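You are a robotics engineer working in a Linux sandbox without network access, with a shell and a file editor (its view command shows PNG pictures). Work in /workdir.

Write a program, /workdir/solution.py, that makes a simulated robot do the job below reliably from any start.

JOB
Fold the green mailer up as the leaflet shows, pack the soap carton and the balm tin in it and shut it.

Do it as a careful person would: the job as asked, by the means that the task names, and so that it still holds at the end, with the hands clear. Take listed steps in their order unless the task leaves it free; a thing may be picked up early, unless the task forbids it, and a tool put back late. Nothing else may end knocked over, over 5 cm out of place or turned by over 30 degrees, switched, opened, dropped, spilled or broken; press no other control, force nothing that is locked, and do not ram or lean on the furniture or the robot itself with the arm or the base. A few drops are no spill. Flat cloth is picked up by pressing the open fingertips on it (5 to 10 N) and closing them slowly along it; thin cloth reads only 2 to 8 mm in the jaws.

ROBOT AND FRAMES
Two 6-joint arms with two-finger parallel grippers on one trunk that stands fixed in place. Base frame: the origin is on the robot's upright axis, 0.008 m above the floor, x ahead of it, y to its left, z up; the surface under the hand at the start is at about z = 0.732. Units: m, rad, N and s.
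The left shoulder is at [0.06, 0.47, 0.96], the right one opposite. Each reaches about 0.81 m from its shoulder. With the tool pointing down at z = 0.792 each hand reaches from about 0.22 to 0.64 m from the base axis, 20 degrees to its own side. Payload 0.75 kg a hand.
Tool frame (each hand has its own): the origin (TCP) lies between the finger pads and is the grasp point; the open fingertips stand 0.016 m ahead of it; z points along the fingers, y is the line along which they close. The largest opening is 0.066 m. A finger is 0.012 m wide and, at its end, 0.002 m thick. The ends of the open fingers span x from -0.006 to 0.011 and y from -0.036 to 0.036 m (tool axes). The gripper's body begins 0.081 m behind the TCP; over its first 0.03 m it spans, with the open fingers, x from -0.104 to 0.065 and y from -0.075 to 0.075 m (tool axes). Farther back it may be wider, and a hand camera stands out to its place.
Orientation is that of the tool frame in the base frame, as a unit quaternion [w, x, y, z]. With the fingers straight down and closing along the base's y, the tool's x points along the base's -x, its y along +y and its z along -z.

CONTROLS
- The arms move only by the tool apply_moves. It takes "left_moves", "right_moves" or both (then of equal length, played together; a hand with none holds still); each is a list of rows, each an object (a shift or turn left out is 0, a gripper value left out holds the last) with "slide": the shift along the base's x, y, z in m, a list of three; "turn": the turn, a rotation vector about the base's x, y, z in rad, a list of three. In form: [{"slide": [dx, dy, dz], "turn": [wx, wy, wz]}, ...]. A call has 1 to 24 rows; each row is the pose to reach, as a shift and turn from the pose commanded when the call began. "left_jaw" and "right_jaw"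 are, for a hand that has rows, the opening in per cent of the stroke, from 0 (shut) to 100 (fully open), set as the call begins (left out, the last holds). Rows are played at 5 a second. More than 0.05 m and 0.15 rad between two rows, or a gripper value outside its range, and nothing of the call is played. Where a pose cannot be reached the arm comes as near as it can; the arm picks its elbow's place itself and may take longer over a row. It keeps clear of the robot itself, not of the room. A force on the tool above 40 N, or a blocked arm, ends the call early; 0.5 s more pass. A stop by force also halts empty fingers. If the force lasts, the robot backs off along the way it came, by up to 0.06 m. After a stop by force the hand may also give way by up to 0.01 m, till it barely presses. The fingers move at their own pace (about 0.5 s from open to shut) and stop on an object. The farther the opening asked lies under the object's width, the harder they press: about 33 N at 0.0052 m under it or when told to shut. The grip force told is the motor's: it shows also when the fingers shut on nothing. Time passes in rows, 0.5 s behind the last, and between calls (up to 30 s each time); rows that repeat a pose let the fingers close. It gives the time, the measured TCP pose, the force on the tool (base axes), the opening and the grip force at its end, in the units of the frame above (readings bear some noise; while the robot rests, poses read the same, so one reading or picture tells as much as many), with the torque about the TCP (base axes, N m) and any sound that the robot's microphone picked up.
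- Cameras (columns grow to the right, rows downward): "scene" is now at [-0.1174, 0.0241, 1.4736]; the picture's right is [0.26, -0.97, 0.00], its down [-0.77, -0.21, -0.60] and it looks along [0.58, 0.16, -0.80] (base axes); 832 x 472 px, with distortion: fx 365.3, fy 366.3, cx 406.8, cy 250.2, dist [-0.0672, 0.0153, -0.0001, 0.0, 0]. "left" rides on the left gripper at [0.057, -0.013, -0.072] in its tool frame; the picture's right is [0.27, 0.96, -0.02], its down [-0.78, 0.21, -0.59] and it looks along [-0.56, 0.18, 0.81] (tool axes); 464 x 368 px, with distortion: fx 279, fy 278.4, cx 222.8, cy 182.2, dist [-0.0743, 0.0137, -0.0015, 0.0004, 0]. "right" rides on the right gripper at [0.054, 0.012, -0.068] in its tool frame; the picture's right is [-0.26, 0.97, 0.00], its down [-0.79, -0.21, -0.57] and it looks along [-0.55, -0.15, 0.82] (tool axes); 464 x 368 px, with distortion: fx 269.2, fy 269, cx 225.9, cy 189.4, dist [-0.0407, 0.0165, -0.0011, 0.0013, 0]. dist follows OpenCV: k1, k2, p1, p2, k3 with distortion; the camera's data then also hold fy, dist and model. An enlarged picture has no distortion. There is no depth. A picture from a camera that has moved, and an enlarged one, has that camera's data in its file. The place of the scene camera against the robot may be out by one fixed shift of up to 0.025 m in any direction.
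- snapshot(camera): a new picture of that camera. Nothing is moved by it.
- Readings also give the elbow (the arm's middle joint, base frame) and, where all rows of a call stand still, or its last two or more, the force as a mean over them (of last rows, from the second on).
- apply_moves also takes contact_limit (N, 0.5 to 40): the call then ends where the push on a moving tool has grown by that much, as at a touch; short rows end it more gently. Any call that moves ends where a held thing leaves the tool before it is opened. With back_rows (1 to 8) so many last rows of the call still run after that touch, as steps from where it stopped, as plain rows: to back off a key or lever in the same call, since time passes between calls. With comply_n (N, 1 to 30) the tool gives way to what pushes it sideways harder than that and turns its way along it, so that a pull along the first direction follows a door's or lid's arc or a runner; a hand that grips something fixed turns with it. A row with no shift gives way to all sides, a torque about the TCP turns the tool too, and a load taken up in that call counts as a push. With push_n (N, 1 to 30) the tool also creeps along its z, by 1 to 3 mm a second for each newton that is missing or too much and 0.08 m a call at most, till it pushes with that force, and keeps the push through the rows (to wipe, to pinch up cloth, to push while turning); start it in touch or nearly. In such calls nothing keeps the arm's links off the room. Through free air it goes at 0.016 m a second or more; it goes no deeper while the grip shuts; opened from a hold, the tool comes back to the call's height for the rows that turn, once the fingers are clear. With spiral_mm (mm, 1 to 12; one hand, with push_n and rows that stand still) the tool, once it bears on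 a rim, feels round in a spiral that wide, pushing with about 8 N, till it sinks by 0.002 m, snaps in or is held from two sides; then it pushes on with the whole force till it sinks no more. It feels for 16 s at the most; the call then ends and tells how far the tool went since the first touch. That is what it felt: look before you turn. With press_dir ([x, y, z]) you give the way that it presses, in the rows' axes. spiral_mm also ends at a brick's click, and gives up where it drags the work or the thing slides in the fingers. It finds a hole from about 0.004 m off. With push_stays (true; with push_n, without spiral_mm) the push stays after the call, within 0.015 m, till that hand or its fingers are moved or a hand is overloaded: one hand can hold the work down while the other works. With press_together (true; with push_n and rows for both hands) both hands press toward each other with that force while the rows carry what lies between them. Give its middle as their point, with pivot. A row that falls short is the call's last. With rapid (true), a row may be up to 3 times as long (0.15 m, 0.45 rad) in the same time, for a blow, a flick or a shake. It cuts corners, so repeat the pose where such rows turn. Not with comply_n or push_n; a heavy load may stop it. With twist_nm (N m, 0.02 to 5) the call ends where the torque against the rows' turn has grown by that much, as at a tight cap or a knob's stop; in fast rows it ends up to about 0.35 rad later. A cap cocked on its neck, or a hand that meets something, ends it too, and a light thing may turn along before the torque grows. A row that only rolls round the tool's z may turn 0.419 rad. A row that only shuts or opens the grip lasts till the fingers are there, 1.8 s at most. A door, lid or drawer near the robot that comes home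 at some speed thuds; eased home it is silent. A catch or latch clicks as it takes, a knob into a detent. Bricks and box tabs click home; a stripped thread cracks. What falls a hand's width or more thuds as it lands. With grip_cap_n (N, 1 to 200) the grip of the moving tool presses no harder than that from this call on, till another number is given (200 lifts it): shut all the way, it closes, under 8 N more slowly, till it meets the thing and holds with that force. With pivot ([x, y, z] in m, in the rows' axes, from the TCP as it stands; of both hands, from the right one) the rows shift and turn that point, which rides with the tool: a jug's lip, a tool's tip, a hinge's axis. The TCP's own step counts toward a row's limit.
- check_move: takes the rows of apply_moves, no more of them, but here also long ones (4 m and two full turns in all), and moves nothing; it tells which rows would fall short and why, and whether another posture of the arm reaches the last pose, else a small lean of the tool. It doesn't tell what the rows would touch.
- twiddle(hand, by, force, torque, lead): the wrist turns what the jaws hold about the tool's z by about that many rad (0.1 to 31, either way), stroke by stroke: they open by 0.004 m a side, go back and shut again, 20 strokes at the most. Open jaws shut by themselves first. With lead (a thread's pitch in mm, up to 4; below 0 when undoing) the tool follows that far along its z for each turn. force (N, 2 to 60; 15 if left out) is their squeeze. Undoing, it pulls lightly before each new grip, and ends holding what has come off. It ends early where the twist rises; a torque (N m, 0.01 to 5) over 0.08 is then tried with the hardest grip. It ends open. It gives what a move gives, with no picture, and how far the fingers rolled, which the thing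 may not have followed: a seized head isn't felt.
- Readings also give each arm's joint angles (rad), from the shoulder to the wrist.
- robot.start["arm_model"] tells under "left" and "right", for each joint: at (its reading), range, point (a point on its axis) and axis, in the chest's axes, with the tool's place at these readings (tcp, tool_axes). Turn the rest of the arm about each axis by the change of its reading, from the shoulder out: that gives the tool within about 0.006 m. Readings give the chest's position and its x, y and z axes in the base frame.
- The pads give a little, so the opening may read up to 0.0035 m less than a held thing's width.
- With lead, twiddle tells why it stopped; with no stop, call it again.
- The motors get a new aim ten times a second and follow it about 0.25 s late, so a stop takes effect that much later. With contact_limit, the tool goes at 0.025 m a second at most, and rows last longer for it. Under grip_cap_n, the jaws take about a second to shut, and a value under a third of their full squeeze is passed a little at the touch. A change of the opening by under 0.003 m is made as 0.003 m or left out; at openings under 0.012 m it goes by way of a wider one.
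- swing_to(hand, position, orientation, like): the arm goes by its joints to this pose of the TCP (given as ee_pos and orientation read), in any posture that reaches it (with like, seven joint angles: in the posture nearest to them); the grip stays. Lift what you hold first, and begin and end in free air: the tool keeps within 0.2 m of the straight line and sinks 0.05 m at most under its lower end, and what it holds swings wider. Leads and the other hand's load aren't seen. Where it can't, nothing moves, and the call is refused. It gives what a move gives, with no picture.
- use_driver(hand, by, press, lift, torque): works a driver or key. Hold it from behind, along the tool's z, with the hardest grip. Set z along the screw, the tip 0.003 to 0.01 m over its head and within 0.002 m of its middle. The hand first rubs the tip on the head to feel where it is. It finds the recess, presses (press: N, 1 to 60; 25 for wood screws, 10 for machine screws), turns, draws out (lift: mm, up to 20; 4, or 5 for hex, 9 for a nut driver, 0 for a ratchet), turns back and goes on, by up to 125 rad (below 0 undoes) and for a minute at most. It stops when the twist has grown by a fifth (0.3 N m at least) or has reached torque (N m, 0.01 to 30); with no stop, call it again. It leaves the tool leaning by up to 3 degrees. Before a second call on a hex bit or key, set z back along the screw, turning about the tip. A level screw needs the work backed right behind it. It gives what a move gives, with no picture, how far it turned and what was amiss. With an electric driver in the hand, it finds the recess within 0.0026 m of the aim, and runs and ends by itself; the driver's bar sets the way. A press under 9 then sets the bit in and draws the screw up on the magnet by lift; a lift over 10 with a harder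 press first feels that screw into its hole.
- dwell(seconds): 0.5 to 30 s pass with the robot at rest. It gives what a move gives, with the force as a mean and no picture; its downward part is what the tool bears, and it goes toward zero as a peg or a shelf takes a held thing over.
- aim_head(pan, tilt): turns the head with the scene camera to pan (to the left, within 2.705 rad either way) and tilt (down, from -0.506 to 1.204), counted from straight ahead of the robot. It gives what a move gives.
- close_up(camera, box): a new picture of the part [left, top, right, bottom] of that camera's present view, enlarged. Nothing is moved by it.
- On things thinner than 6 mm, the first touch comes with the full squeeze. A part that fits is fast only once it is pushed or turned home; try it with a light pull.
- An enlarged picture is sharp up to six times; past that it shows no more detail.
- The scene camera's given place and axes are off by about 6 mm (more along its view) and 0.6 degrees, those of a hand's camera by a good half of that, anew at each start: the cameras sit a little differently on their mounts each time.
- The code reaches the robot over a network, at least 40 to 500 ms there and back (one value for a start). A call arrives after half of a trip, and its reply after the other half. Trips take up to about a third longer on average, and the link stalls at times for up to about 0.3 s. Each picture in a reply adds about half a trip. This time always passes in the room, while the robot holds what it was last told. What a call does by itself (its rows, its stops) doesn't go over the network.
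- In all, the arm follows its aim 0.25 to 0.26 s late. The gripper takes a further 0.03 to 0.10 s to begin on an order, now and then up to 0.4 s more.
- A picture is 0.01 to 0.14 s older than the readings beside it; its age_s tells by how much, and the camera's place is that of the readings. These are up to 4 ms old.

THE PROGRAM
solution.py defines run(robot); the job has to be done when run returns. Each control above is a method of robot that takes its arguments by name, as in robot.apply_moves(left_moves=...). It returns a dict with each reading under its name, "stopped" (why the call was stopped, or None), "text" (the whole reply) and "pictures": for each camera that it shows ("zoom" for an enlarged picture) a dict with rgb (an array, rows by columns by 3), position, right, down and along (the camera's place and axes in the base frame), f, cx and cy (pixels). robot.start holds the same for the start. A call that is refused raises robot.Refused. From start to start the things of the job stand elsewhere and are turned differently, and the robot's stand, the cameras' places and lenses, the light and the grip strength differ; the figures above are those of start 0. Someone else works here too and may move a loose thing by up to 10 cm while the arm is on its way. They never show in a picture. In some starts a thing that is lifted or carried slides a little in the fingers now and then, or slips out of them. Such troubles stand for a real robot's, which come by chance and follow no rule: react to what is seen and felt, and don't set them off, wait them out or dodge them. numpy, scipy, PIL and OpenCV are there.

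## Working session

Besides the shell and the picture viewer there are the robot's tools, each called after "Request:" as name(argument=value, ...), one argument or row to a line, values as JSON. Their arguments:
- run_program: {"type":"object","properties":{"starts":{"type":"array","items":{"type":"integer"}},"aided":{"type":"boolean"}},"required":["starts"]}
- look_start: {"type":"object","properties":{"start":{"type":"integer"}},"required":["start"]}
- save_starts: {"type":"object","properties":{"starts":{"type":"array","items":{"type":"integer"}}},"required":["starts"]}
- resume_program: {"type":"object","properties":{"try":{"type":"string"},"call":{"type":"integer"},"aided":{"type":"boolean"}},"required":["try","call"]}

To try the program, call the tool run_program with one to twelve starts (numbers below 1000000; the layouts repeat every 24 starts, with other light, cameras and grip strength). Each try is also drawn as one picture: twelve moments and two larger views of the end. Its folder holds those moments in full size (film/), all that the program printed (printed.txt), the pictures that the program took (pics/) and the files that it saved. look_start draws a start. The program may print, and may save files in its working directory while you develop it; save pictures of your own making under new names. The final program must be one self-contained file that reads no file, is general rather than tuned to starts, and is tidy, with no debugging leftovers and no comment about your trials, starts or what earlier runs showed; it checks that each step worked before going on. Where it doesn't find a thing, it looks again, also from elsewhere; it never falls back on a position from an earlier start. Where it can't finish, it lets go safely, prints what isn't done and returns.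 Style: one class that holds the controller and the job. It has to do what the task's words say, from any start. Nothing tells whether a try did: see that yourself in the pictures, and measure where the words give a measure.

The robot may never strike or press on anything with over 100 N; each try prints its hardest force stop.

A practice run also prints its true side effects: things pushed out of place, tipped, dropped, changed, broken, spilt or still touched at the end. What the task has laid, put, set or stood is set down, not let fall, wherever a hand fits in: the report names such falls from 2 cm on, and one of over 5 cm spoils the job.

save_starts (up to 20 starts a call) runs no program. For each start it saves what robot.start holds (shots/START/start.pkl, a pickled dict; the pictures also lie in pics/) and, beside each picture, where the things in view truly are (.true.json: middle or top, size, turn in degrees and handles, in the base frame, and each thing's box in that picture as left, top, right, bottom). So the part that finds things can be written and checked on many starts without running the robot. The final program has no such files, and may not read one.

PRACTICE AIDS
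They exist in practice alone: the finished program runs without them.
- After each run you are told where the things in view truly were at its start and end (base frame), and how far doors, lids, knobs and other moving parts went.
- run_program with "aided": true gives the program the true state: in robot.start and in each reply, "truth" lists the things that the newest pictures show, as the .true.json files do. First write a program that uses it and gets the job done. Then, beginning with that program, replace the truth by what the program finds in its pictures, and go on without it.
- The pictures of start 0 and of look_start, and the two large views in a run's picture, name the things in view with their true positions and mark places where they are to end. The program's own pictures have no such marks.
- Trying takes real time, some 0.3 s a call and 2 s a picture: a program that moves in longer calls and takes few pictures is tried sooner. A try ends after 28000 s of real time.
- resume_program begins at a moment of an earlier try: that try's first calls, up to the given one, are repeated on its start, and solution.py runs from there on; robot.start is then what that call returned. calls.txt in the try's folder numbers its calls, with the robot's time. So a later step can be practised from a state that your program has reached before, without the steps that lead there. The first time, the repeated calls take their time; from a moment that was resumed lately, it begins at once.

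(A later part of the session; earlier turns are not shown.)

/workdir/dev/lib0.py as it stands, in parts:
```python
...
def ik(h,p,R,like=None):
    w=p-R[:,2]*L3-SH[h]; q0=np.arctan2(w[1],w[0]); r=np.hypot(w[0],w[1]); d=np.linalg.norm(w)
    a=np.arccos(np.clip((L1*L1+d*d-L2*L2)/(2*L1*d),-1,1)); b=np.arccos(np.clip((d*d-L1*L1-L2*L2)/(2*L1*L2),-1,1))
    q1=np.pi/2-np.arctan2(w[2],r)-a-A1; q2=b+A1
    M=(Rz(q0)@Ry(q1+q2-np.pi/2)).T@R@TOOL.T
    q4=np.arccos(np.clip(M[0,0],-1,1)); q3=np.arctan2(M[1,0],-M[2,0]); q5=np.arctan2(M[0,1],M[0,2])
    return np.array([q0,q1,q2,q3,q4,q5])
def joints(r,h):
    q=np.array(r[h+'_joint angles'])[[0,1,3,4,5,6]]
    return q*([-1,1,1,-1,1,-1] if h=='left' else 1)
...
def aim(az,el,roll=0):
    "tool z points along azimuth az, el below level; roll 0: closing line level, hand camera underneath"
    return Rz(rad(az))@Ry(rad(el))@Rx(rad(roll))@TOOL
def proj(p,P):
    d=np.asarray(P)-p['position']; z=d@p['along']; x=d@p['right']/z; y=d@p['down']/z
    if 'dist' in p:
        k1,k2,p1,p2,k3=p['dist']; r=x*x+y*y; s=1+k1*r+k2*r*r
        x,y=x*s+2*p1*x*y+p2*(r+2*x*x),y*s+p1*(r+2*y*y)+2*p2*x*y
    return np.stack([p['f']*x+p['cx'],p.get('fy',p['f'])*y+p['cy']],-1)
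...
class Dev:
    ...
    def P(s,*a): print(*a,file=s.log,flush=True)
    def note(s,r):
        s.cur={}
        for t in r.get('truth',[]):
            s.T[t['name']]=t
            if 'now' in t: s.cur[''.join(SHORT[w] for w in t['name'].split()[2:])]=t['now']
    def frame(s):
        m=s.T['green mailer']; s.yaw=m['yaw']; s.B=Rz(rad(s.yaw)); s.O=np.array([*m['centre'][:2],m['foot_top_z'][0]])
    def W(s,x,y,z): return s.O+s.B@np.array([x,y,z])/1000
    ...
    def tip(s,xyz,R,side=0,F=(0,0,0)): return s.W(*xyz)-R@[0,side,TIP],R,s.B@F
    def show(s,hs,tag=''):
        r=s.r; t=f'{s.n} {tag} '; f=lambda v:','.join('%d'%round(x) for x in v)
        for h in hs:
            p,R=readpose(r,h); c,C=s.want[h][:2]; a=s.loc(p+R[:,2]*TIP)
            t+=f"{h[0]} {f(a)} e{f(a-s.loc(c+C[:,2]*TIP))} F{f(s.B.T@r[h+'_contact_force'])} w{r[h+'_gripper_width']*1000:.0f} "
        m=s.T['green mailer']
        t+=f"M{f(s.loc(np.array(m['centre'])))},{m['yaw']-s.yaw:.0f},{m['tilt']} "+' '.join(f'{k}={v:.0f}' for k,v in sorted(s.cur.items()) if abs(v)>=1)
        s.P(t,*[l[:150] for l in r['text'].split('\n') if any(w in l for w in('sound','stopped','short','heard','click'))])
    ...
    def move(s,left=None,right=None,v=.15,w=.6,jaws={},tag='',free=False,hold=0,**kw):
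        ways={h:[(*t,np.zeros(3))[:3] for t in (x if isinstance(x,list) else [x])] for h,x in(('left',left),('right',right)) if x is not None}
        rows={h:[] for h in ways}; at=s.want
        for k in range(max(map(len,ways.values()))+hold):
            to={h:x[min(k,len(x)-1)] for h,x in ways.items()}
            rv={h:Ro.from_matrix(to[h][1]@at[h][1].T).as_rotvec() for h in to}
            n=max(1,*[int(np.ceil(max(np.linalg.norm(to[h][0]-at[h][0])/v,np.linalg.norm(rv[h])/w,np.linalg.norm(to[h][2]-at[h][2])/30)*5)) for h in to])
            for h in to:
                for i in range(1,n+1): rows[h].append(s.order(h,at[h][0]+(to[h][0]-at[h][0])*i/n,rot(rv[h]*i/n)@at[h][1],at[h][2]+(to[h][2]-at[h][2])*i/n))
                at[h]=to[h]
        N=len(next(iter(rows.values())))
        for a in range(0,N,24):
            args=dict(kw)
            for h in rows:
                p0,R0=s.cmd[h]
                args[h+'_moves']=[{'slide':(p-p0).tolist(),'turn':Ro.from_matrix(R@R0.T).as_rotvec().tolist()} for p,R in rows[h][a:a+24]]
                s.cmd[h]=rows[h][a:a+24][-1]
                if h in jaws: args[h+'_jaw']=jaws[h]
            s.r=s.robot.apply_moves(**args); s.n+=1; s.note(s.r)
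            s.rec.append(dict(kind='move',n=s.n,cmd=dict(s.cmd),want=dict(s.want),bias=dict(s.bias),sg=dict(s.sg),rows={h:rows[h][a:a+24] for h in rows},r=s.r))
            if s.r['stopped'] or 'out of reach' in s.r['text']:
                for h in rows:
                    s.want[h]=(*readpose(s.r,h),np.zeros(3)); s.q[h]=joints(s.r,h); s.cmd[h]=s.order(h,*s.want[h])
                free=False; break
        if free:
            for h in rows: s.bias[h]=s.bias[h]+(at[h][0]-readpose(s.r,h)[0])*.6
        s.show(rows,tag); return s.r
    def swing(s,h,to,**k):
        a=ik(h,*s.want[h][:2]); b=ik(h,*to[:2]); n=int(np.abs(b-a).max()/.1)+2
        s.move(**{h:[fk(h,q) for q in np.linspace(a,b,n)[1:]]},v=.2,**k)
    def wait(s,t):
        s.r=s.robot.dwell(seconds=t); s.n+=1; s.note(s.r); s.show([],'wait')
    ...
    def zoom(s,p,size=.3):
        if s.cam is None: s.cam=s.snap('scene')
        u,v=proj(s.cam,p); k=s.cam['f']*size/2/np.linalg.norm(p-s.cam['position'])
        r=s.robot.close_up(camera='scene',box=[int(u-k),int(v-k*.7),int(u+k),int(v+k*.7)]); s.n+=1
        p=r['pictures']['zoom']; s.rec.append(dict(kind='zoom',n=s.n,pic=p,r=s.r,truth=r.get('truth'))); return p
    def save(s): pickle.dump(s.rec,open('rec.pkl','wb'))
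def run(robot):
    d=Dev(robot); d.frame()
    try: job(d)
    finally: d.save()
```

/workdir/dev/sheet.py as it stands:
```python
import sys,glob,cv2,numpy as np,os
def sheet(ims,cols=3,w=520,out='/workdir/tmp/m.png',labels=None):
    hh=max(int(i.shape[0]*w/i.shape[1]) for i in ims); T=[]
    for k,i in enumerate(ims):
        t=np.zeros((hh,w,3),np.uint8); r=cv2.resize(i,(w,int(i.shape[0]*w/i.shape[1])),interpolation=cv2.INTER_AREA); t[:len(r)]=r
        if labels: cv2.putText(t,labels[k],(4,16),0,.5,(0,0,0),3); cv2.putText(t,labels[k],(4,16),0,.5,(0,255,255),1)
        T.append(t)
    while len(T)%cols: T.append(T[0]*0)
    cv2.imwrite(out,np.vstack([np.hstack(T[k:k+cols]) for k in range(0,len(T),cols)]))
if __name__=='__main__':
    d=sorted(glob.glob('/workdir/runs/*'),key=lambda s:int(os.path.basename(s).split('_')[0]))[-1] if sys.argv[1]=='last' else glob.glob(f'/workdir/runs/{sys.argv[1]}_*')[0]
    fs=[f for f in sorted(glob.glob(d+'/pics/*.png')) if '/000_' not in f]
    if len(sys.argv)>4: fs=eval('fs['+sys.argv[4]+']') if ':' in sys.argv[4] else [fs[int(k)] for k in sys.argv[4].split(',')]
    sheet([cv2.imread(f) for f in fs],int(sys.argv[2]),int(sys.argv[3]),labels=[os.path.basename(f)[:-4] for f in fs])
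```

Request:
resume_program(
  try="020_start1",
  call=15,
  aided=true,
)

```text
start 1: the program ran to its end; ended at 144 s after 48 calls; force stops 0; side effects: order box is still touched; order box front is still touched; picture: runs/022_start1/film.png
truly, at the start (base frame, m): green mailer middle [0.377, 0.041, 0.738], turned -134.0 degrees; soap carton middle [0.357, -0.359, 0.754], turned -40.0 degrees; green mailer inside top [0.38, 0.038, 0.74], turned -134.0 degrees; balm tin middle [0.383, -0.293, 0.753], turned 168.0 degrees; order board middle [0.377, -0.323, 0.741], turned -40.0 degrees; green mailer front wall middle [0.314, 0.102, 0.738], turned to 0.0 degrees (shut 90.0, open 0.0); green mailer right outer wall middle [0.29, -0.049, 0.738], turned to -0.0 degrees (shut 90.0, open 0.0); green mailer right front ear middle [0.235, 0.019, 0.738], turned to -0.0 degrees (shut 90.0, open 0.0); green mailer back wall middle [0.441, -0.021, 0.738], turned to -0.0 degrees (shut 90.0, open 0.0); green mailer left front ear middle [0.395, 0.184, 0.738], turned to -0.0 degrees (shut 90.0, open 0.0); green mailer left outer wall middle [0.464, 0.131, 0.738], turned to -0.0 degrees (shut 90.0, open 0.0); green mailer right wall top middle [0.266, -0.074, 0.738], turned to 0.0 degrees (shut 90.0, open 0.0); green mailer right back ear middle [0.36, -0.102, 0.738], turned to 0.0 degrees (shut 90.0, open 0.0); green mailer left back ear middle [0.52, 0.063, 0.738], turned to 0.0 degrees (shut 90.0, open 0.0); green mailer left wall top middle [0.489, 0.156, 0.738], turned to 0.0 degrees (shut 90.0, open 0.0); green mailer right inner wall middle [0.242, -0.099, 0.738], turned to 0.0 degrees (shut 90.0, open 0.0)
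truly, at the end (base frame, m): green mailer middle [0.395, 0.032, 0.738], turned -140.0 degrees; soap carton middle [0.357, -0.359, 0.754], turned -40.0 degrees; green mailer inside top [0.397, 0.029, 0.74], turned -140.0 degrees; balm tin middle [0.383, -0.293, 0.753], turned 168.0 degrees; green mailer front wall middle [0.364, 0.069, 0.768], turned to 106.7 degrees (shut 90.0, open 0.0); green mailer right back ear middle [0.363, -0.108, 0.739], turned to 0.3 degrees (shut 90.0, open 0.0); green mailer right outer wall middle [0.299, -0.048, 0.739], turned to 0.6 degrees (shut 90.0, open 0.0); green mailer back wall middle [0.452, -0.035, 0.738], turned to 0.0 degrees (shut 90.0, open 0.0); green mailer right wall top middle [0.273, -0.071, 0.739], turned to -0.0 degrees (shut 90.0, open 0.0); green mailer right front ear middle [0.276, -0.005, 0.767], turned to -0.1 degrees (shut 90.0, open 0.0); green mailer right inner wall middle [0.246, -0.093, 0.739], turned to -0.0 degrees (shut 90.0, open 0.0); green mailer right lid wing middle [0.427, -0.169, 0.738], turned to 0.0 degrees (shut 90.0, open 0.0); green mailer left front ear middle [0.452, 0.143, 0.767], turned to -0.1 degrees (shut 90.0, open 0.0); green mailer lid middle [0.507, -0.101, 0.738], turned to -0.0 degrees (shut 90.0, open 0.0); green mailer left outer wall middle [0.49, 0.113, 0.738], turned to 0.0 degrees (shut 90.0, open 0.0); green mailer left back ear middle [0.539, 0.04, 0.738], turned to 0.0 degrees (shut 90.0, open 0.0)
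truly, parts that move: green mailer front wall turns from 90 (shut) to 0 (open) degrees: 0 at the start, 0 to 107.5 on the way, 106.7 at the end; green mailer right outer wall turns from 90 (shut) to 0 (open) degrees: -0 at the start, -0 to 1.6 on the way, 0.6 at the end; green mailer right front ear turns from 90 (shut) to 0 (open) degrees: -0 at the start, -0.1 to -0 on the way, -0.1 at the end; green mailer back wall turns from 90 (shut) to 0 (open) degrees: -0 at the start, -0 to 6.7 on the way, 0 at the end; green mailer left front ear turns from 90 (shut) to 0 (open) degrees: -0 at the start, -0.1 to -0 on the way, -0.1 at the end; green mailer left outer wall turns from 90 (shut) to 0 (open) degrees: -0 at the start, -0 to 0.1 on the way, 0 at the end; green mailer right wall top turns from 90 (shut) to 0 (open) degrees: 0 at the start, 0 to 0 on the way, -0 at the end; green mailer right back ear turns from 90 (shut) to 0 (open) degrees: 0 at the start, 0 to 0.3 on the way, 0.3 at the end
```

```bash
cd /workdir; dev/lg
```

```text
4  l 27,-107,86 e2,-2,5 F4,10,-6 w66 M0,0,1,0,0 fW=4
5  l 27,-107,46 e2,-1,5 F1,2,4 w66 M0,0,1,0,0 fW=4
6  l 26,-105,20 e1,0,3 F-2,-8,9 w66 M0,0,1,0,0 fW=4
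7  l 27,-103,20 e2,2,7 F-3,-13,20 w66 M0,0,1,0,0 fW=4
z0 -1.4144670139496496
8  l 25,-94,21 e0,-1,1 F-2,-8,4 w66 M0,0,1,0,0 fW=4
    [ 2.480e+01 -1.206e+02 -1.000e-01]
9  l 25,-90,21 e0,0,2 F-2,-8,4 w66 M0,0,1,0,0 fW=4
    [  24.6 -116.2   -0. ]
10  l 25,-88,20 e0,-2,1 F-2,-10,4 w66 M0,0,1,0,0 fW=5
    [  24.8 -114.4   -0.8]
11  l 26,-85,20 e1,-4,-1 F-2,-13,5 w66 M0,0,1,0,0 fW=7
    [  25.6 -112.2   -0.6]
12  l 26,-85,21 e1,-5,-3 F2,-1,-6 w66 M0,0,1,0,0 fW=9
    [  25.8 -111.8    0.6]
13  l 26,-80,24 e1,-6,-4 F1,-6,-8 w66 M-1,1,2,0,0 fW=14
14  l 26,-79,29 e1,-7,-7 F2,-4,-9 w66 M-1,1,3,0,1 bW=1 fW=16
15  l 26,-76,36 e1,-7,-7 F2,-3,-8 w66 M-1,1,4,0,3 bW=3 fW=19
16  l 25,-68,46 e0,-7,-7 F1,-3,-6 w66 M-1,3,8,-1,7 RoW=2 bW=7 fW=21
17 to60 l 25,-57,56 e0,-4,-4 F0,-4,-4 w66 M-2,3,7,-1,5 RoW=1 bW=5 fW=39
18  l 26,-78,30 e1,-1,1 F0,1,3 w66 M-1,3,1,-1,0 fW=19
19 to90 l 25,-44,60 e0,0,0 F-3,-14,6 w66 M-2,5,6,-3,5 RoW=1 bW=5 fW=55 left hand out of reach, approached as far as the arm can: row 8 (row 8: joint 6 at its end (1 is at
20  l 25,-38,63 e0,0,0 F-3,-14,6 w66 M-3,6,6,-3,5 RoW=1 bW=5 fW=65 left hand out of reach, approached as far as the arm can: row 1 (row 1: joint 6 at its end (1 is at the
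21 to110 l 25,-37,68 e0,0,0 F-3,-13,5 w66 M-3,6,4,-3,3 bW=3 fW=73 left hand out of reach, approached as far as the arm can: row 8 (row 8: joint 6 at its end (1 is at the 
22  l 25,-32,67 e0,0,0 F-1,-13,6 w66 M-3,6,4,-3,2 bW=2 fW=80 left hand out of reach, approached as far as the arm can: row 1 (row 1: joint 6 at its end (1 is at the shoul
23 to120 l 26,-39,67 e0,0,0 F-2,-11,5 w66 M-3,6,3,-3,1 bW=1 fW=73 left hand out of reach, approached as far as the arm can: row 7 (row 7: joint 6 at its end (1 is at the 
24  l 27,-31,66 e0,0,0 F-2,-11,7 w66 M-3,6,1,-3,0 fW=84 left hand out of reach, approached as far as the arm can: row 1 (row 1: joint 6 at its end (1 is at the shoulder);
25 to130 l 25,-37,66 e0,0,0 F0,-12,5 w66 M-3,6,2,-3,1 fW=76 left hand out of reach, approached as far as the arm can: row 7 (row 7: joint 6 at its end (1 is at the should
26  l 25,-27,64 e0,0,0 F-3,-12,8 w66 M-3,6,1,-3,0 fW=89 left hand out of reach, approached as far as the arm can: row 1 (row 1: joint 6 at its end (1 is at the shoulder);
27 to140 l 25,-40,63 e0,0,0 F-2,-12,4 w66 M-3,6,2,-3,0 fW=72 left hand out of reach, approached as far as the arm can: row 5 (row 5: joint 6 at its end (1 is at the shoul
28  l 25,-31,62 e0,0,0 F-1,-12,6 w66 M-3,6,1,-3,0 fW=84 left hand out of reach, approached as far as the arm can: row 1 (row 1: joint 6 at its end (1 is at the shoulder);
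29 to150 l 24,-38,64 e0,0,0 F-2,-11,5 w66 M-3,6,2,-3,1 fW=74 left hand out of reach, approached as far as the arm can: row 5 (row 5: joint 6 at its end (1 is at the shoul
30  l 26,-23,55 e0,0,0 F-2,-12,6 w66 M-3,6,1,-3,0 fW=95 left hand out of reach, approached as far as the arm can: row 2 (row 2: joint 6 at its end (1 is at the shoulder);
31 to150 l 23,-36,63 e0,0,0 F-1,-11,6 w66 M-3,6,2,-3,1 bW=1 fW=76 left hand out of reach, approached as far as the arm can: row 5 (row 5: joint 6 at its end (1 is at the 
32 wait M-3,6,2,-3,1 bW=1 fW=76
35  l 25,-20,57 e0,0,0 F-2,-12,8 w66 M-3,6,1,-3,0 fW=99 left hand out of reach, approached as far as the arm can: row 2 (row 2: joint 6 at its end (1 is at the shoulder);
36 to150 l 23,-41,61 e0,0,0 F-1,-7,2 w66 M-3,6,1,-3,0 fW=71 left hand out of reach, approached as far as the arm can: row 4 (row 4: joint 6 at its end (1 is at the should
37 wait M-3,6,1,-3,0 fW=71
39  l 24,-22,59 e0,0,0 F-2,-10,7 w66 M-3,6,1,-3,0 fW=96 left hand out of reach, approached as far as the arm can: row 2 (row 2: joint 6 at its end (1 is at the shoulder);
40 to160 l 23,-40,60 e0,0,0 F-2,-8,4 w66 M-3,6,1,-4,0 fW=70 left hand out of reach, approached as far as the arm can: row 4 (row 4: joint 6 at its end (1 is at the should
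41  l 26,-21,54 e0,0,0 F-2,-13,8 w66 M-3,6,1,-4,0 fW=99 left hand out of reach, approached as far as the arm can: row 2 (row 2: joint 6 at its end (1 is at the shoulder);
42 to170 l 23,-37,54 e0,0,0 F-1,-10,5 w66 M-3,6,2,-4,0 fW=72 left hand out of reach, approached as far as the arm can: row 4 (row 4: joint 6 at its end (1 is at the shoul
43  l 25,-18,45 e0,0,0 F-2,-13,8 w66 M-3,6,1,-4,0 fW=108 left hand out of reach, approached as far as the arm can: row 2 (row 2: joint 6 at its end (1 is at the shoulder)
44 to170 l 21,-40,52 e0,0,0 F0,-8,1 w66 M-4,6,1,-4,0 fW=68 left hand out of reach, approached as far as the arm can: row 4 (row 4: joint 6 at its end (1 is at the shoulde
45 wait M-4,6,1,-4,0 fW=68
47  l 24,-18,47 e0,0,0 F-2,-14,8 w66 M-4,6,1,-4,0 fW=106 left hand out of reach, approached as far as the arm can: row 2 (row 2: joint 6 at its end (1 is at the shoulder)
48 wait M-3,7,1,-4,0 fW=107
```

```bash
cd /workdir; python3 - <<'E'
import pickle
s=pickle.load(open('shots/1/start.pkl','rb'))
m=s['arm_model']['left']; print({k:(v if k!='joints' else 0) for k,v in m.items()} if isinstance(m,dict) else m); print([j['range'] for j in m['joints']])
s=open('dev/lib0.py').read()
s=s.replace("s.show(rows,tag); return s.r","s.show(rows,tag)\n        if 'out of reach' in s.r['text']: raise SystemExit\n        return s.r").replace("    finally: d.save()","    except SystemExit: pass\n    finally: d.save()")
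open('dev/lib0.py','w').write(s)
E
cat > dev/e8.py <<'E'
def job(d):
    x,hinge,edge,e=-60,-56.5,-120,80
    RL=aim(d.yaw+90,e,-90); z0=-2; L=lambda y,z,F=(0,0,0):d.tip((x,y,z+z0),RL,.034,F)
    c,s=lambda a:np.cos(rad(a)),lambda a:np.sin(rad(a))
    arc=lambda a,r,f=0:L(hinge-r*c(a),r*s(a)+1,(0,f*c(a),-f*s(a)))
    p,R,_=d.want['left']; d.move(left=(p+d.B@[-.04,-.06,0],R))
    d.swing('left',L(edge-12,40)); d.frame()
    d.move(left=L(edge-12,15),free=True)
    at=10
    for a,t in((110,0),(120,0),(130,0),(140,0),(150,0),(150,3),(150,10),(160,0),(170,0),(180,0),(180,10)):
        d.move(left=[arc(b,45) for b in np.linspace(at+10,a,8)],v=.1,tag=f'to{a}')
        if t: d.wait(t); d.zoom(d.W(0,-50,0))
        at=max(10,a/2-35)
        d.move(left=[arc(b,52) for b in np.linspace(a,at,6)]+[arc(at,70)],v=.1)
    d.wait(30)
E
cat dev/lib0.py dev/e8.py > solution.py; python3 dev/dry.py 1 | head -20; tail -1 runs/022_start1/calls.txt
```

```text
{'at': [0.96831, 0.57735, 0.0, 0.90757, -0.00035, 1.67534, 0.96325], 'range': [[-3.05433, 3.05433], [-1.81514, 1.22173], [0.0, 0.0], [0.03491, 3.10669], [-3.05433, 3.05433], [-1.8326, 2.19911], [-3.05433, 3.05433]], 'point': [[0.06, 0.47, -0.0481], [0.06, 0.47, 0.0], [0.06, 0.47, 0.0], [0.1811, 0.294, 0.2189], [0.294, 0.1298, 0.236], [0.3504, 0.0477, 0.2446], [0.3494, 0.0493, 0.1399]], 'axis': [[0.0, 0.0, -1.0], [0.8239, 0.5667, 0.0], [0.0, 0.0, 0.0], [0.8239, 0.5667, 0.0], [-0.5646, 0.8209, -0.0858], [0.8239, 0.5667, 0.0003], [0.0103, -0.0155, 0.9998]], 'slides': [False, False, False, False, False, False, False], 'tcp': [0.3485, 0.0508, 0.0449], 'tool_axes': [[-0.9999, 0.0042, 0.0096], [0.0044, 0.9999, 0.0155], [-0.0095, 0.0155, -0.9998]]}
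63 143.8 s dwellTraceback (most recent call last):
  File "<stdin>", line 3, in <module>
KeyError: 'joints'
```

```bash
cd /workdir; python3 - <<'E'
s=open('dev/lib0.py').read()
s=s.replace("s.show(rows,tag); return s.r","s.show(rows,tag)\n        if 'out of reach' in s.r['text']: raise SystemExit\n        return s.r").replace("    finally: d.save()","    except SystemExit: pass\n    finally: d.save()")
open('dev/lib0.py','w').write(s)
E
cat dev/lib0.py dev/e8.py > solution.py
```

```text
(no output)
```

Request:
resume_program(
  try="022_start1",
  call=63,
  aided=true,
)

```text
start 1: the program ran to its end; ended at 272 s after 35 calls; force stops 0; side effects: order box is still touched; picture: runs/023_start1/film.png
truly, at the start (base frame, m): green mailer middle [0.377, 0.041, 0.738], turned -134.0 degrees; soap carton middle [0.357, -0.359, 0.754], turned -40.0 degrees; green mailer inside top [0.38, 0.038, 0.74], turned -134.0 degrees; balm tin middle [0.383, -0.293, 0.753], turned 168.0 degrees; order board middle [0.377, -0.323, 0.741], turned -40.0 degrees; green mailer front wall middle [0.314, 0.102, 0.738], turned to 0.0 degrees (shut 90.0, open 0.0); green mailer right outer wall middle [0.29, -0.049, 0.738], turned to -0.0 degrees (shut 90.0, open 0.0); green mailer right front ear middle [0.235, 0.019, 0.738], turned to -0.0 degrees (shut 90.0, open 0.0); green mailer back wall middle [0.441, -0.021, 0.738], turned to -0.0 degrees (shut 90.0, open 0.0); green mailer left front ear middle [0.395, 0.184, 0.738], turned to -0.0 degrees (shut 90.0, open 0.0); green mailer left outer wall middle [0.464, 0.131, 0.738], turned to -0.0 degrees (shut 90.0, open 0.0); green mailer right wall top middle [0.266, -0.074, 0.738], turned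 to 0.0 degrees (shut 90.0, open 0.0); green mailer right back ear middle [0.36, -0.102, 0.738], turned to 0.0 degrees (shut 90.0, open 0.0); green mailer left back ear middle [0.52, 0.063, 0.738], turned to 0.0 degrees (shut 90.0, open 0.0); green mailer left wall top middle [0.489, 0.156, 0.738], turned to 0.0 degrees (shut 90.0, open 0.0); green mailer right inner wall middle [0.242, -0.099, 0.738], turned to 0.0 degrees (shut 90.0, open 0.0)
truly, at the end (base frame, m): green mailer middle [0.431, 0.007, 0.738], turned -167.0 degrees; soap carton middle [0.328, -0.385, 0.754], turned -31.0 degrees; green mailer inside top [0.432, 0.004, 0.74], turned -167.0 degrees; balm tin middle [0.344, -0.316, 0.753], turned 176.0 degrees; green mailer right back ear middle [0.339, -0.103, 0.739], turned to 0.3 degrees (shut 90.0, open 0.0); green mailer front wall middle [0.415, 0.076, 0.766], turned to 63.0 degrees (shut 90.0, open 0.0); green mailer right outer wall middle [0.31, -0.021, 0.738], turned to 0.1 degrees (shut 90.0, open 0.0); green mailer back wall middle [0.452, -0.078, 0.738], turned to 0.0 degrees (shut 90.0, open 0.0); green mailer right wall top middle [0.276, -0.029, 0.738], turned to -0.0 degrees (shut 90.0, open 0.0); green mailer right front ear middle [0.303, 0.05, 0.765], turned to -0.1 degrees (shut 90.0, open 0.0); green mailer right inner wall middle [0.242, -0.037, 0.738], turned to -0.0 degrees (shut 90.0, open 0.0); green mailer left front ear middle [0.527, 0.102, 0.765], turned to -0.1 degrees (shut 90.0, open 0.0); green mailer right lid wing middle [0.369, -0.187, 0.738], turned to 0.0 degrees (shut 90.0, open 0.0); green mailer lid middle [0.471, -0.162, 0.738], turned to -0.0 degrees (shut 90.0, open 0.0); green mailer left outer wall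 middle [0.553, 0.036, 0.738], turned to -0.0 degrees (shut 90.0, open 0.0); green mailer left back ear middle [0.563, -0.051, 0.738], turned to 0.0 degrees (shut 90.0, open 0.0)
truly, parts that move: green mailer front wall turns from 90 (shut) to 0 (open) degrees: 0 at the start, 0 to 107.5 on the way, 63 at the end; green mailer right outer wall turns from 90 (shut) to 0 (open) degrees: -0 at the start, -0 to 1.6 on the way, 0.1 at the end; green mailer right front ear turns from 90 (shut) to 0 (open) degrees: -0 at the start, -0.1 to -0 on the way, -0.1 at the end; green mailer back wall turns from 90 (shut) to 0 (open) degrees: -0 at the start, -0 to 6.7 on the way, 0 at the end; green mailer left front ear turns from 90 (shut) to 0 (open) degrees: -0 at the start, -0.1 to -0 on the way, -0.1 at the end; green mailer left outer wall turns from 90 (shut) to 0 (open) degrees: -0 at the start, -0 to 0.1 on the way, -0 at the end; green mailer right wall top turns from 90 (shut) to 0 (open) degrees: 0 at the start, 0 to 0 on the way, -0 at the end; green mailer right back ear turns from 90 (shut) to 0 (open) degrees: 0 at the start, 0 to 0.3 on the way, 0.3 at the end
```

```bash
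cd /workdir; dev/lg
```

```text
1  l -14,-79,41 e-2,4,-6 F0,9,-8 w66 M0,0,1,0,0 fW=62
4  l -61,-98,38 e-1,1,-6 F1,-13,2 w66 M-2,3,1,-2,0 fW=83
5  l -62,-97,15 e-1,1,-4 F1,-11,5 w66 M0,0,1,-1,0 fW=94
6 to110 l -64,-6,46 e-3,1,-1 F2,-15,2 w66 M-10,31,1,-19,0 fW=79
7  l -62,-87,26 e-1,2,-3 F-1,13,-5 w66 M-10,29,1,-18,0 fW=37
8 to120 l -61,0,45 e0,1,1 F2,-17,6 w66 M-10,31,1,-19,0 fW=73
9  l -61,-84,30 e0,2,-4 F-1,13,-5 w66 M-10,29,1,-19,0 fW=42
10 to130 l -63,6,37 e-2,0,-2 F2,-17,2 w66 M-11,30,1,-19,0 fW=77
11  l -61,-81,35 e0,2,-5 F0,13,-5 w66 M-10,29,1,-18,0 fW=48
12 to140 l -62,10,31 e-1,-1,-3 F2,-18,3 w66 M-11,30,1,-19,0 fW=81
13  l -62,-79,41 e-1,2,-4 F0,14,-5 w66 M-10,29,1,-19,0 fW=53
14 to150 l -64,15,26 e-3,-1,-2 F1,-21,4 w66 M-10,29,1,-19,0 fW=89
15  l -62,-76,45 e-1,1,-5 F0,13,-5 w66 M-11,31,1,-20,0 fW=56
16 to150 l -64,15,25 e-3,-1,-2 F2,-20,5 w66 M-10,32,1,-20,0 fW=84
17 wait M-10,32,1,-20,0 fW=84
20  l -62,-75,45 e-1,2,-5 F-1,14,-4 w66 M-10,32,1,-20,0 fW=56
21 to150 l -64,15,25 e-3,-1,-2 F1,-19,4 w66 M-10,32,1,-21,0 fW=83
22 wait M-10,32,1,-21,0 fW=83
24  l -62,-75,46 e-1,1,-4 F-2,14,-5 w66 M-10,32,1,-21,0 fW=55
25 to160 l -66,19,17 e-5,-1,-3 F1,-20,4 w66 M-11,34,1,-22,0 fW=82
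26  l -62,-72,49 e-1,0,-5 F-2,14,-5 w66 M-11,35,1,-23,0 fW=58
27 to170 l -66,21,11 e-4,0,-1 F2,-18,4 w66 M-11,36,1,-23,0 fW=79
28  l -63,-67,54 e-1,1,-5 F-1,12,-6 w66 M-11,38,1,-24,0 fW=60
29 to180 l -65,25,4 e-4,3,-1 F-1,-6,3 w66 M-11,38,1,-24,0 fW=79
30  l -63,-61,57 e-2,2,-5 F-1,14,-6 w66 M-11,38,1,-24,0 fW=63
31 to180 l -65,22,3 e-4,0,-2 F2,-18,5 w66 M-11,38,1,-25,0 fW=76
32 wait M-11,38,1,-25,0 fW=76
34  l -62,-64,56 e-1,-1,-6 F-2,14,-5 w66 M-11,39,1,-25,0 fW=63
35 wait M-10,39,1,-25,0 fW=63
```

```bash
cd /workdir; cat > dev/e8.py <<'E'
def job(d):
    x,hinge,edge,e=20,-56.5,-120,80
    RL=aim(d.yaw+90,e,-90); z0=-2; L=lambda y,z,F=(0,0,0):d.tip((x,y,z+z0),RL,0,F)
    RR=d.want['right'][1]
    c,s=lambda a:np.cos(rad(a)),lambda a:np.sin(rad(a))
    arc=lambda a,r,f=0:L(hinge-r*c(a),r*s(a)+1,(0,f*c(a),-f*s(a)))
    p,R,_=d.want['left']; d.move(left=[(p+d.B@[-.04,-.04,0],R),(p+d.B@[-.04,-.08,.06],R)],right=d.tip((75,30,30),RR))
    d.frame(); RL=aim(d.yaw+90,e,-90)
    d.swing('left',L(edge-12,90),jaws={'left':0})
    d.move(left=L(edge-12,30),right=d.tip((20,130,20),RR),free=True)
    d.move(right=[d.tip((20,130,5),RR),d.tip((20,130,5),RR,F=(0,0,-15))],v=.04)
    at=30
    for a,t in((110,0),(120,0),(130,0),(140,0),(150,0),(150,3),(150,10),(160,0),(170,0),(180,0),(180,10)):
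        d.move(left=[arc(b,48) for b in np.linspace(at+10,a,8)],v=.1,tag=f'to{a}')
        if t: d.wait(t); d.zoom(d.W(0,-50,0))
        at=max(10,a/2-35)
        d.move(left=[arc(b,52) for b in np.linspace(a,at,6)],v=.1)
    d.wait(30)
E
cat dev/lib0.py dev/e8.py > solution.py
```

```text
(no output)
```

Request:
resume_program(
  try="022_start1",
  call=63,
  aided=true,
)

```text
start 1: the program ran to its end; ended at 147 s after 2 calls; force stops 0; side effects: order box is still touched; picture: runs/024_start1/film.png
truly, at the start (base frame, m): green mailer middle [0.377, 0.041, 0.738], turned -134.0 degrees; soap carton middle [0.357, -0.359, 0.754], turned -40.0 degrees; green mailer inside top [0.38, 0.038, 0.74], turned -134.0 degrees; balm tin middle [0.383, -0.293, 0.753], turned 168.0 degrees; order board middle [0.377, -0.323, 0.741], turned -40.0 degrees; green mailer front wall middle [0.314, 0.102, 0.738], turned to 0.0 degrees (shut 90.0, open 0.0); green mailer right outer wall middle [0.29, -0.049, 0.738], turned to -0.0 degrees (shut 90.0, open 0.0); green mailer right front ear middle [0.235, 0.019, 0.738], turned to -0.0 degrees (shut 90.0, open 0.0); green mailer back wall middle [0.441, -0.021, 0.738], turned to -0.0 degrees (shut 90.0, open 0.0); green mailer left front ear middle [0.395, 0.184, 0.738], turned to -0.0 degrees (shut 90.0, open 0.0); green mailer left outer wall middle [0.464, 0.131, 0.738], turned to -0.0 degrees (shut 90.0, open 0.0); green mailer right wall top middle [0.266, -0.074, 0.738], turned to 0.0 degrees (shut 90.0, open 0.0); green mailer right back ear middle [0.36, -0.102, 0.738], turned to 0.0 degrees (shut 90.0, open 0.0); green mailer left back ear middle [0.52, 0.063, 0.738], turned to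 0.0 degrees (shut 90.0, open 0.0); green mailer left wall top middle [0.489, 0.156, 0.738], turned to 0.0 degrees (shut 90.0, open 0.0); green mailer right inner wall middle [0.242, -0.099, 0.738], turned to 0.0 degrees (shut 90.0, open 0.0)
truly, at the end (base frame, m): green mailer middle [0.388, 0.029, 0.738], turned -142.0 degrees; soap carton middle [0.357, -0.359, 0.754], turned -40.0 degrees; green mailer inside top [0.39, 0.026, 0.74], turned -142.0 degrees; balm tin middle [0.383, -0.293, 0.753], turned 168.0 degrees; green mailer right outer wall middle [0.289, -0.048, 0.739], turned to 0.3 degrees (shut 90.0, open 0.0); green mailer right back ear middle [0.351, -0.11, 0.739], turned to 0.3 degrees (shut 90.0, open 0.0); green mailer right wall top middle [0.262, -0.069, 0.739], turned to -0.0 degrees (shut 90.0, open 0.0); green mailer front wall middle [0.344, 0.085, 0.766], turned to 61.8 degrees (shut 90.0, open 0.0); green mailer back wall middle [0.442, -0.04, 0.738], turned to -0.0 degrees (shut 90.0, open 0.0); green mailer right inner wall middle [0.235, -0.091, 0.739], turned to -0.0 degrees (shut 90.0, open 0.0); green mailer right front ear middle [0.254, 0.014, 0.765], turned to -0.1 degrees (shut 90.0, open 0.0); green mailer left front ear middle [0.434, 0.156, 0.765], turned to -0.1 degrees (shut 90.0, open 0.0); green mailer right lid wing middle [0.413, -0.173, 0.738], turned to 0.0 degrees (shut 90.0, open 0.0); green mailer lid middle [0.495, -0.108, 0.738], turned to 0.0 degrees (shut 90.0, open 0.0); green mailer left outer wall middle [0.486, 0.106, 0.738], turned to 0.0 degrees (shut 90.0, open 0.0); green mailer left back ear middle [0.532, 0.032, 0.738], turned to 0.0 degrees (shut 90.0, open 0.0)
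truly, parts that move: green mailer front wall turns from 90 (shut) to 0 (open) degrees: 0 at the start, 0 to 106.7 on the way, 61.8 at the end; green mailer right outer wall turns from 90 (shut) to 0 (open) degrees: -0 at the start, -0 to 0.6 on the way, 0.3 at the end; green mailer right front ear turns from 90 (shut) to 0 (open) degrees: -0 at the start, -0.1 to -0 on the way, -0.1 at the end; green mailer back wall turns from 90 (shut) to 0 (open) degrees: -0 at the start, -0 to -0 on the way, -0 at the end; green mailer left front ear turns from 90 (shut) to 0 (open) degrees: -0 at the start, -0.1 to -0 on the way, -0.1 at the end; green mailer left outer wall turns from 90 (shut) to 0 (open) degrees: -0 at the start, -0 to -0 on the way, 0 at the end; green mailer right wall top turns from 90 (shut) to 0 (open) degrees: 0 at the start, 0 to 0 on the way, -0 at the end; green mailer right back ear turns from 90 (shut) to 0 (open) degrees: 0 at the start, 0 to 0.3 on the way, 0.3 at the end
```

```bash
cd /workdir; dev/lg
```

```text
1  l -15,-99,102 e-3,3,-5 F0,10,-7 w66 r 94,22,4 e19,-8,-26 F-10,-1,-10 w0 M7,-2,1,-2,0 fW=62
2  l -18,-98,102 e0,0,0 F0,3,-2 w0 M0,0,1,0,0 fW=62 left hand out of reach, approached as far as the arm can: row 1 (row 1: joint 6 at its end (1 is at the shoulder); sho
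```

```bash
cd /workdir; python3 - <<'E'
s=open('dev/lib0.py').read()
s=s.replace("    def wait(s,t):","""    def swingto(s,h,to):
        q=ik(h,*to[:2]); like=np.insert(q*([-1,1,1,-1,1,-1] if h=='left' else 1),2,0)
        s.r=s.robot.swing_to(hand=h,position=to[0].tolist(),orientation=np.roll(Ro.from_matrix(to[1]).as_quat(),1).tolist(),like=like.tolist()); s.n+=1; s.note(s.r)
        s.cmd[h]=to[:2]; s.want[h]=to; s.q[h]=q; s.show([h],'swing'); s.P(joints(s.r,h)-q)
    def wait(s,t):""")
open('dev/lib0.py','w').write(s)
s=open('dev/e8.py').read()
s=s.replace("(75,30,30)","(75,30,70)").replace("    d.swing('left',L(edge-12,90),jaws={'left':0})\n","    d.swingto('left',L(edge-12,90)); d.swingto('right',d.tip((20,130,50),RR))\n").replace("d.tip((20,130,20),RR),free=True","d.tip((20,130,20),RR),free=True,jaws={'left':0}")
open('dev/e8.py','w').write(s)
E
cat dev/lib0.py dev/e8.py > solution.py
```

```text
(no output)
```

Request:
resume_program(
  try="022_start1",
  call=63,
  aided=true,
)

```text
start 1: the program ran to its end; ended at 258 s after 35 calls; force stops 1, the hardest at 40 N; side effects: order box back is still touched; picture: runs/025_start1/film.png
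truly, at the start (base frame, m): green mailer middle [0.377, 0.041, 0.738], turned -134.0 degrees; soap carton middle [0.357, -0.359, 0.754], turned -40.0 degrees; green mailer inside top [0.38, 0.038, 0.74], turned -134.0 degrees; balm tin middle [0.383, -0.293, 0.753], turned 168.0 degrees; order board middle [0.377, -0.323, 0.741], turned -40.0 degrees; green mailer front wall middle [0.314, 0.102, 0.738], turned to 0.0 degrees (shut 90.0, open 0.0); green mailer right outer wall middle [0.29, -0.049, 0.738], turned to -0.0 degrees (shut 90.0, open 0.0); green mailer right front ear middle [0.235, 0.019, 0.738], turned to -0.0 degrees (shut 90.0, open 0.0); green mailer back wall middle [0.441, -0.021, 0.738], turned to -0.0 degrees (shut 90.0, open 0.0); green mailer left front ear middle [0.395, 0.184, 0.738], turned to -0.0 degrees (shut 90.0, open 0.0); green mailer left outer wall middle [0.464, 0.131, 0.738], turned to -0.0 degrees (shut 90.0, open 0.0); green mailer right wall top middle [0.266, -0.074, 0.738], turned to 0.0 degrees (shut 90.0, open 0.0); green mailer right back ear middle [0.36, -0.102, 0.738], turned to 0.0 degrees (shut 90.0, open 0.0); green mailer left back ear middle [0.52, 0.063, 0.738], turned to 0.0 degrees (shut 90.0, open 0.0); green mailer left wall top middle [0.489, 0.156, 0.738], turned to 0.0 degrees (shut 90.0, open 0.0); green mailer right inner wall middle [0.242, -0.099, 0.738], turned to 0.0 degrees (shut 90.0, open 0.0)
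truly, at the end (base frame, m): green mailer middle [0.426, -0.01, 0.738], turned -141.0 degrees; soap carton middle [0.356, -0.361, 0.754], turned -40.0 degrees; green mailer inside top [0.428, -0.013, 0.74], turned -141.0 degrees; balm tin middle [0.382, -0.294, 0.753], turned 168.0 degrees; green mailer back wall middle [0.482, -0.079, 0.738], turned to 0.0 degrees (shut 90.0, open 0.0); green mailer lid middle [0.536, -0.145, 0.738], turned to 0.0 degrees (shut 90.0, open 0.0); green mailer front wall middle [0.389, 0.035, 0.77], turned to 86.6 degrees (shut 90.0, open 0.0); green mailer right back ear middle [0.391, -0.15, 0.739], turned to 0.3 degrees (shut 90.0, open 0.0); green mailer right lid wing middle [0.455, -0.212, 0.738], turned to 0.2 degrees (shut 90.0, open 0.0); green mailer right front ear middle [0.298, -0.035, 0.768], turned to -7.4 degrees (shut 90.0, open 0.0); green mailer left back ear middle [0.57, -0.005, 0.738], turned to 0.1 degrees (shut 90.0, open 0.0); green mailer right outer wall middle [0.329, -0.089, 0.738], turned to 0.1 degrees (shut 90.0, open 0.0); green mailer left lid wing middle [0.618, -0.079, 0.738], turned to 0.1 degrees (shut 90.0, open 0.0); green mailer tuck flap middle [0.588, -0.21, 0.738], turned to 0.0 degrees (shut 90.0, open 0.0); green mailer left front ear middle [0.476, 0.11, 0.768], turned to -7.4 degrees (shut 90.0, open 0.0); green mailer right wall top middle [0.302, -0.111, 0.739], turned to 0.0 degrees (shut 90.0, open 0.0)
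truly, parts that move: green mailer front wall turns from 90 (shut) to 0 (open) degrees: 0 at the start, 0 to 145.9 on the way, 86.6 at the end; green mailer right outer wall turns from 90 (shut) to 0 (open) degrees: -0 at the start, -0 to 0.6 on the way, 0.1 at the end; green mailer right front ear turns from 90 (shut) to 0 (open) degrees: -0 at the start, -20.9 to -0 on the way, -7.4 at the end; green mailer back wall turns from 90 (shut) to 0 (open) degrees: -0 at the start, -0.1 to 2.8 on the way, 0 at the end; green mailer left front ear turns from 90 (shut) to 0 (open) degrees: -0 at the start, -20.9 to -0 on the way, -7.4 at the end; green mailer left outer wall turns from 90 (shut) to 0 (open) degrees: -0 at the start, -0 to -0 on the way, 0 at the end; green mailer right wall top turns from 90 (shut) to 0 (open) degrees: 0 at the start, -0.1 to 0 on the way, 0 at the end; green mailer right back ear turns from 90 (shut) to 0 (open) degrees: 0 at the start, 0 to 0.3 on the way, 0.3 at the end
```

```bash
cd /workdir; dev/lg
```

```text
1  l -14,-99,102 e-2,4,-5 F0,9,-6 w66 r 94,22,44 e19,-8,-26 F-11,-1,-10 w0 M2,7,1,-3,0 fW=62
2 swing l 19,-138,82 e-1,-6,-6 F0,-10,1 w66 M0,0,1,0,0 fW=62
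[ 0.00043683  0.00499169  0.01455354  0.00237125 -0.00580714  0.00224057]
3 swing r 26,133,42 e6,3,-8 F12,-1,4 w0 M0,0,1,0,0 fW=62
[-0.00468074  0.00579539  0.01212817 -0.01061378 -0.00175132  0.0134608 ]
4  l 21,-132,29 e1,0,1 F-1,1,4 w0 r 19,130,20 e-1,0,0 F11,1,6 w0 M0,0,1,0,0 fW=62
5  r 20,130,5 e0,0,0 F-5,3,18 w0 M0,0,1,0,0 fW=62
6 to110 l 20,-43,42 e0,-2,-2 F0,-16,3 w0 M0,0,4,0,3 bW=3 fW=109
7  l 18,-106,16 e-2,0,0 F0,2,4 w0 M0,0,1,0,0 fW=62
8 to120 l 20,-34,40 e0,-1,-1 F0,-16,4 w0 M0,0,2,0,1 fW=121
9  l 19,-103,20 e-1,1,-1 F0,3,4 w0 M0,0,1,0,0 fW=65
10 to130 l 20,-27,35 e0,-2,-1 F0,-17,4 w0 M0,0,2,0,0 fW=130
11  l 19,-102,21 e-1,0,-4 F1,8,-3 w0 M0,0,1,0,0 fW=69
12 to140 l 20,-23,30 e0,-3,0 F-1,-22,8 w0 M0,0,1,0,0 LfE=-2 RfE=-2 fW=138
13  l 19,-99,27 e-1,0,-2 F1,13,-6 w0 M0,0,1,0,0 fW=74
14 to150 l 20,-17,28 e0,-2,5 F0,-26,14 w0 M0,4,1,0,0 LfE=-5 RfE=-5 fW=140
15  l 20,-97,30 e0,0,-2 F-1,14,-7 w0 M0,4,1,0,0 fW=77
16 to150 l 21,-17,28 e1,-2,5 F-1,-26,15 w0 M0,4,1,0,0 LfE=-4 RfE=-4 fW=140
17 wait M0,4,1,0,0 LfE=-15 RfE=-15 fW=144
20  l 19,-96,29 e-1,0,-3 F0,13,-7 w0 M0,4,1,0,0 LfE=-1 RfE=-1 fW=84
21 to150 l 21,-17,28 e1,-2,5 F0,-27,15 w0 M0,4,1,0,0 LfE=-5 RfE=-5 fW=141
22 wait M0,4,1,0,0 LfE=-18 RfE=-18 fW=144
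24  l 20,-96,30 e0,0,-2 F0,13,-7 w0 M0,4,1,0,0 LfE=-6 RfE=-6 fW=86
25 to160 l 21,-11,26 e1,1,11 F0,-27,22 w0 M1,8,1,0,0 LfE=-11 RfE=-11 fW=144
26  l 20,-93,33 e0,0,-3 F0,13,-6 w0 M1,8,1,0,0 LfE=-7 RfE=-7 fW=86
27 to170 l 21,-7,23 e1,2,16 F0,-27,26 w0 M1,14,1,0,0 LfE=-12 RfE=-12 fW=144
28  l 21,-7,23 e0,0,0 F0,3,4 w0 M1,14,1,1,0 LfE=-21 RfE=-21 fW=146 stopped in row 2 (left hand): the force on the tool passed its limit at 40 N (the readings are from aft
29 to180 l 20,5,19 e0,13,20 F-1,-19,26 w0 M0,33,1,2,0 LfE=-12 RfE=-12 fW=144
30  l 18,-87,34 e-2,0,-7 F0,13,-6 w0 M0,34,1,2,0 LfE=-7 RfE=-7 fW=87
31 to180 l 19,-2,8 e-1,6,9 F-1,-16,17 w0 M0,44,1,2,0 LfE=-9 RfE=-9 fW=140
32 wait M0,44,1,2,0 LfE=-11 RfE=-11 fW=141
34  l 18,-87,34 e-2,-1,-8 F-1,13,-6 w0 M-1,46,1,2,0 LfE=-7 RfE=-7 fW=87
35 wait M-1,46,1,2,0 LfE=-7 RfE=-7 fW=87
```

```bash
cd /workdir; cat > tmp/top.py <<'E'
import sys,json; sys.path.insert(0,'/workdir/dev')
from lib0 import *
from sheet import sheet
ims=[]
for i in range(14):
    s=pickle.load(open(f'/workdir/shots/{i}/start.pkl','rb')); p=s['pictures']['scene']
    k=330; Y,X=np.meshgrid(np.arange(.65,-.55,-1/k),np.arange(.9,.1,-1/k))
    uv=proj(p,np.stack([X,Y,X*0+.735],-1)).astype(np.float32)
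    im=cv2.remap(p['rgb'][...,::-1].copy(),uv[...,0],uv[...,1],cv2.INTER_LINEAR)
    f=lambda x,y:(int((.65-y)*k),int((.9-x)*k))
    for y in(.47,-.47): cv2.circle(im,f(.06,y),int(.596*k),(0,0,255),1)
    for x in(.2,.3,.4,.5,.6):
        for y in(-.2,-.1,0,.1,.2,.3,.4): cv2.circle(im,f(x,y),1+(y==0),(255,0,0),-1)
    ims.append(im)
sheet(ims,4,396,labels=[str(i) for i in range(14)])
E
python3 tmp/top.py
```

```text
(no output)
```

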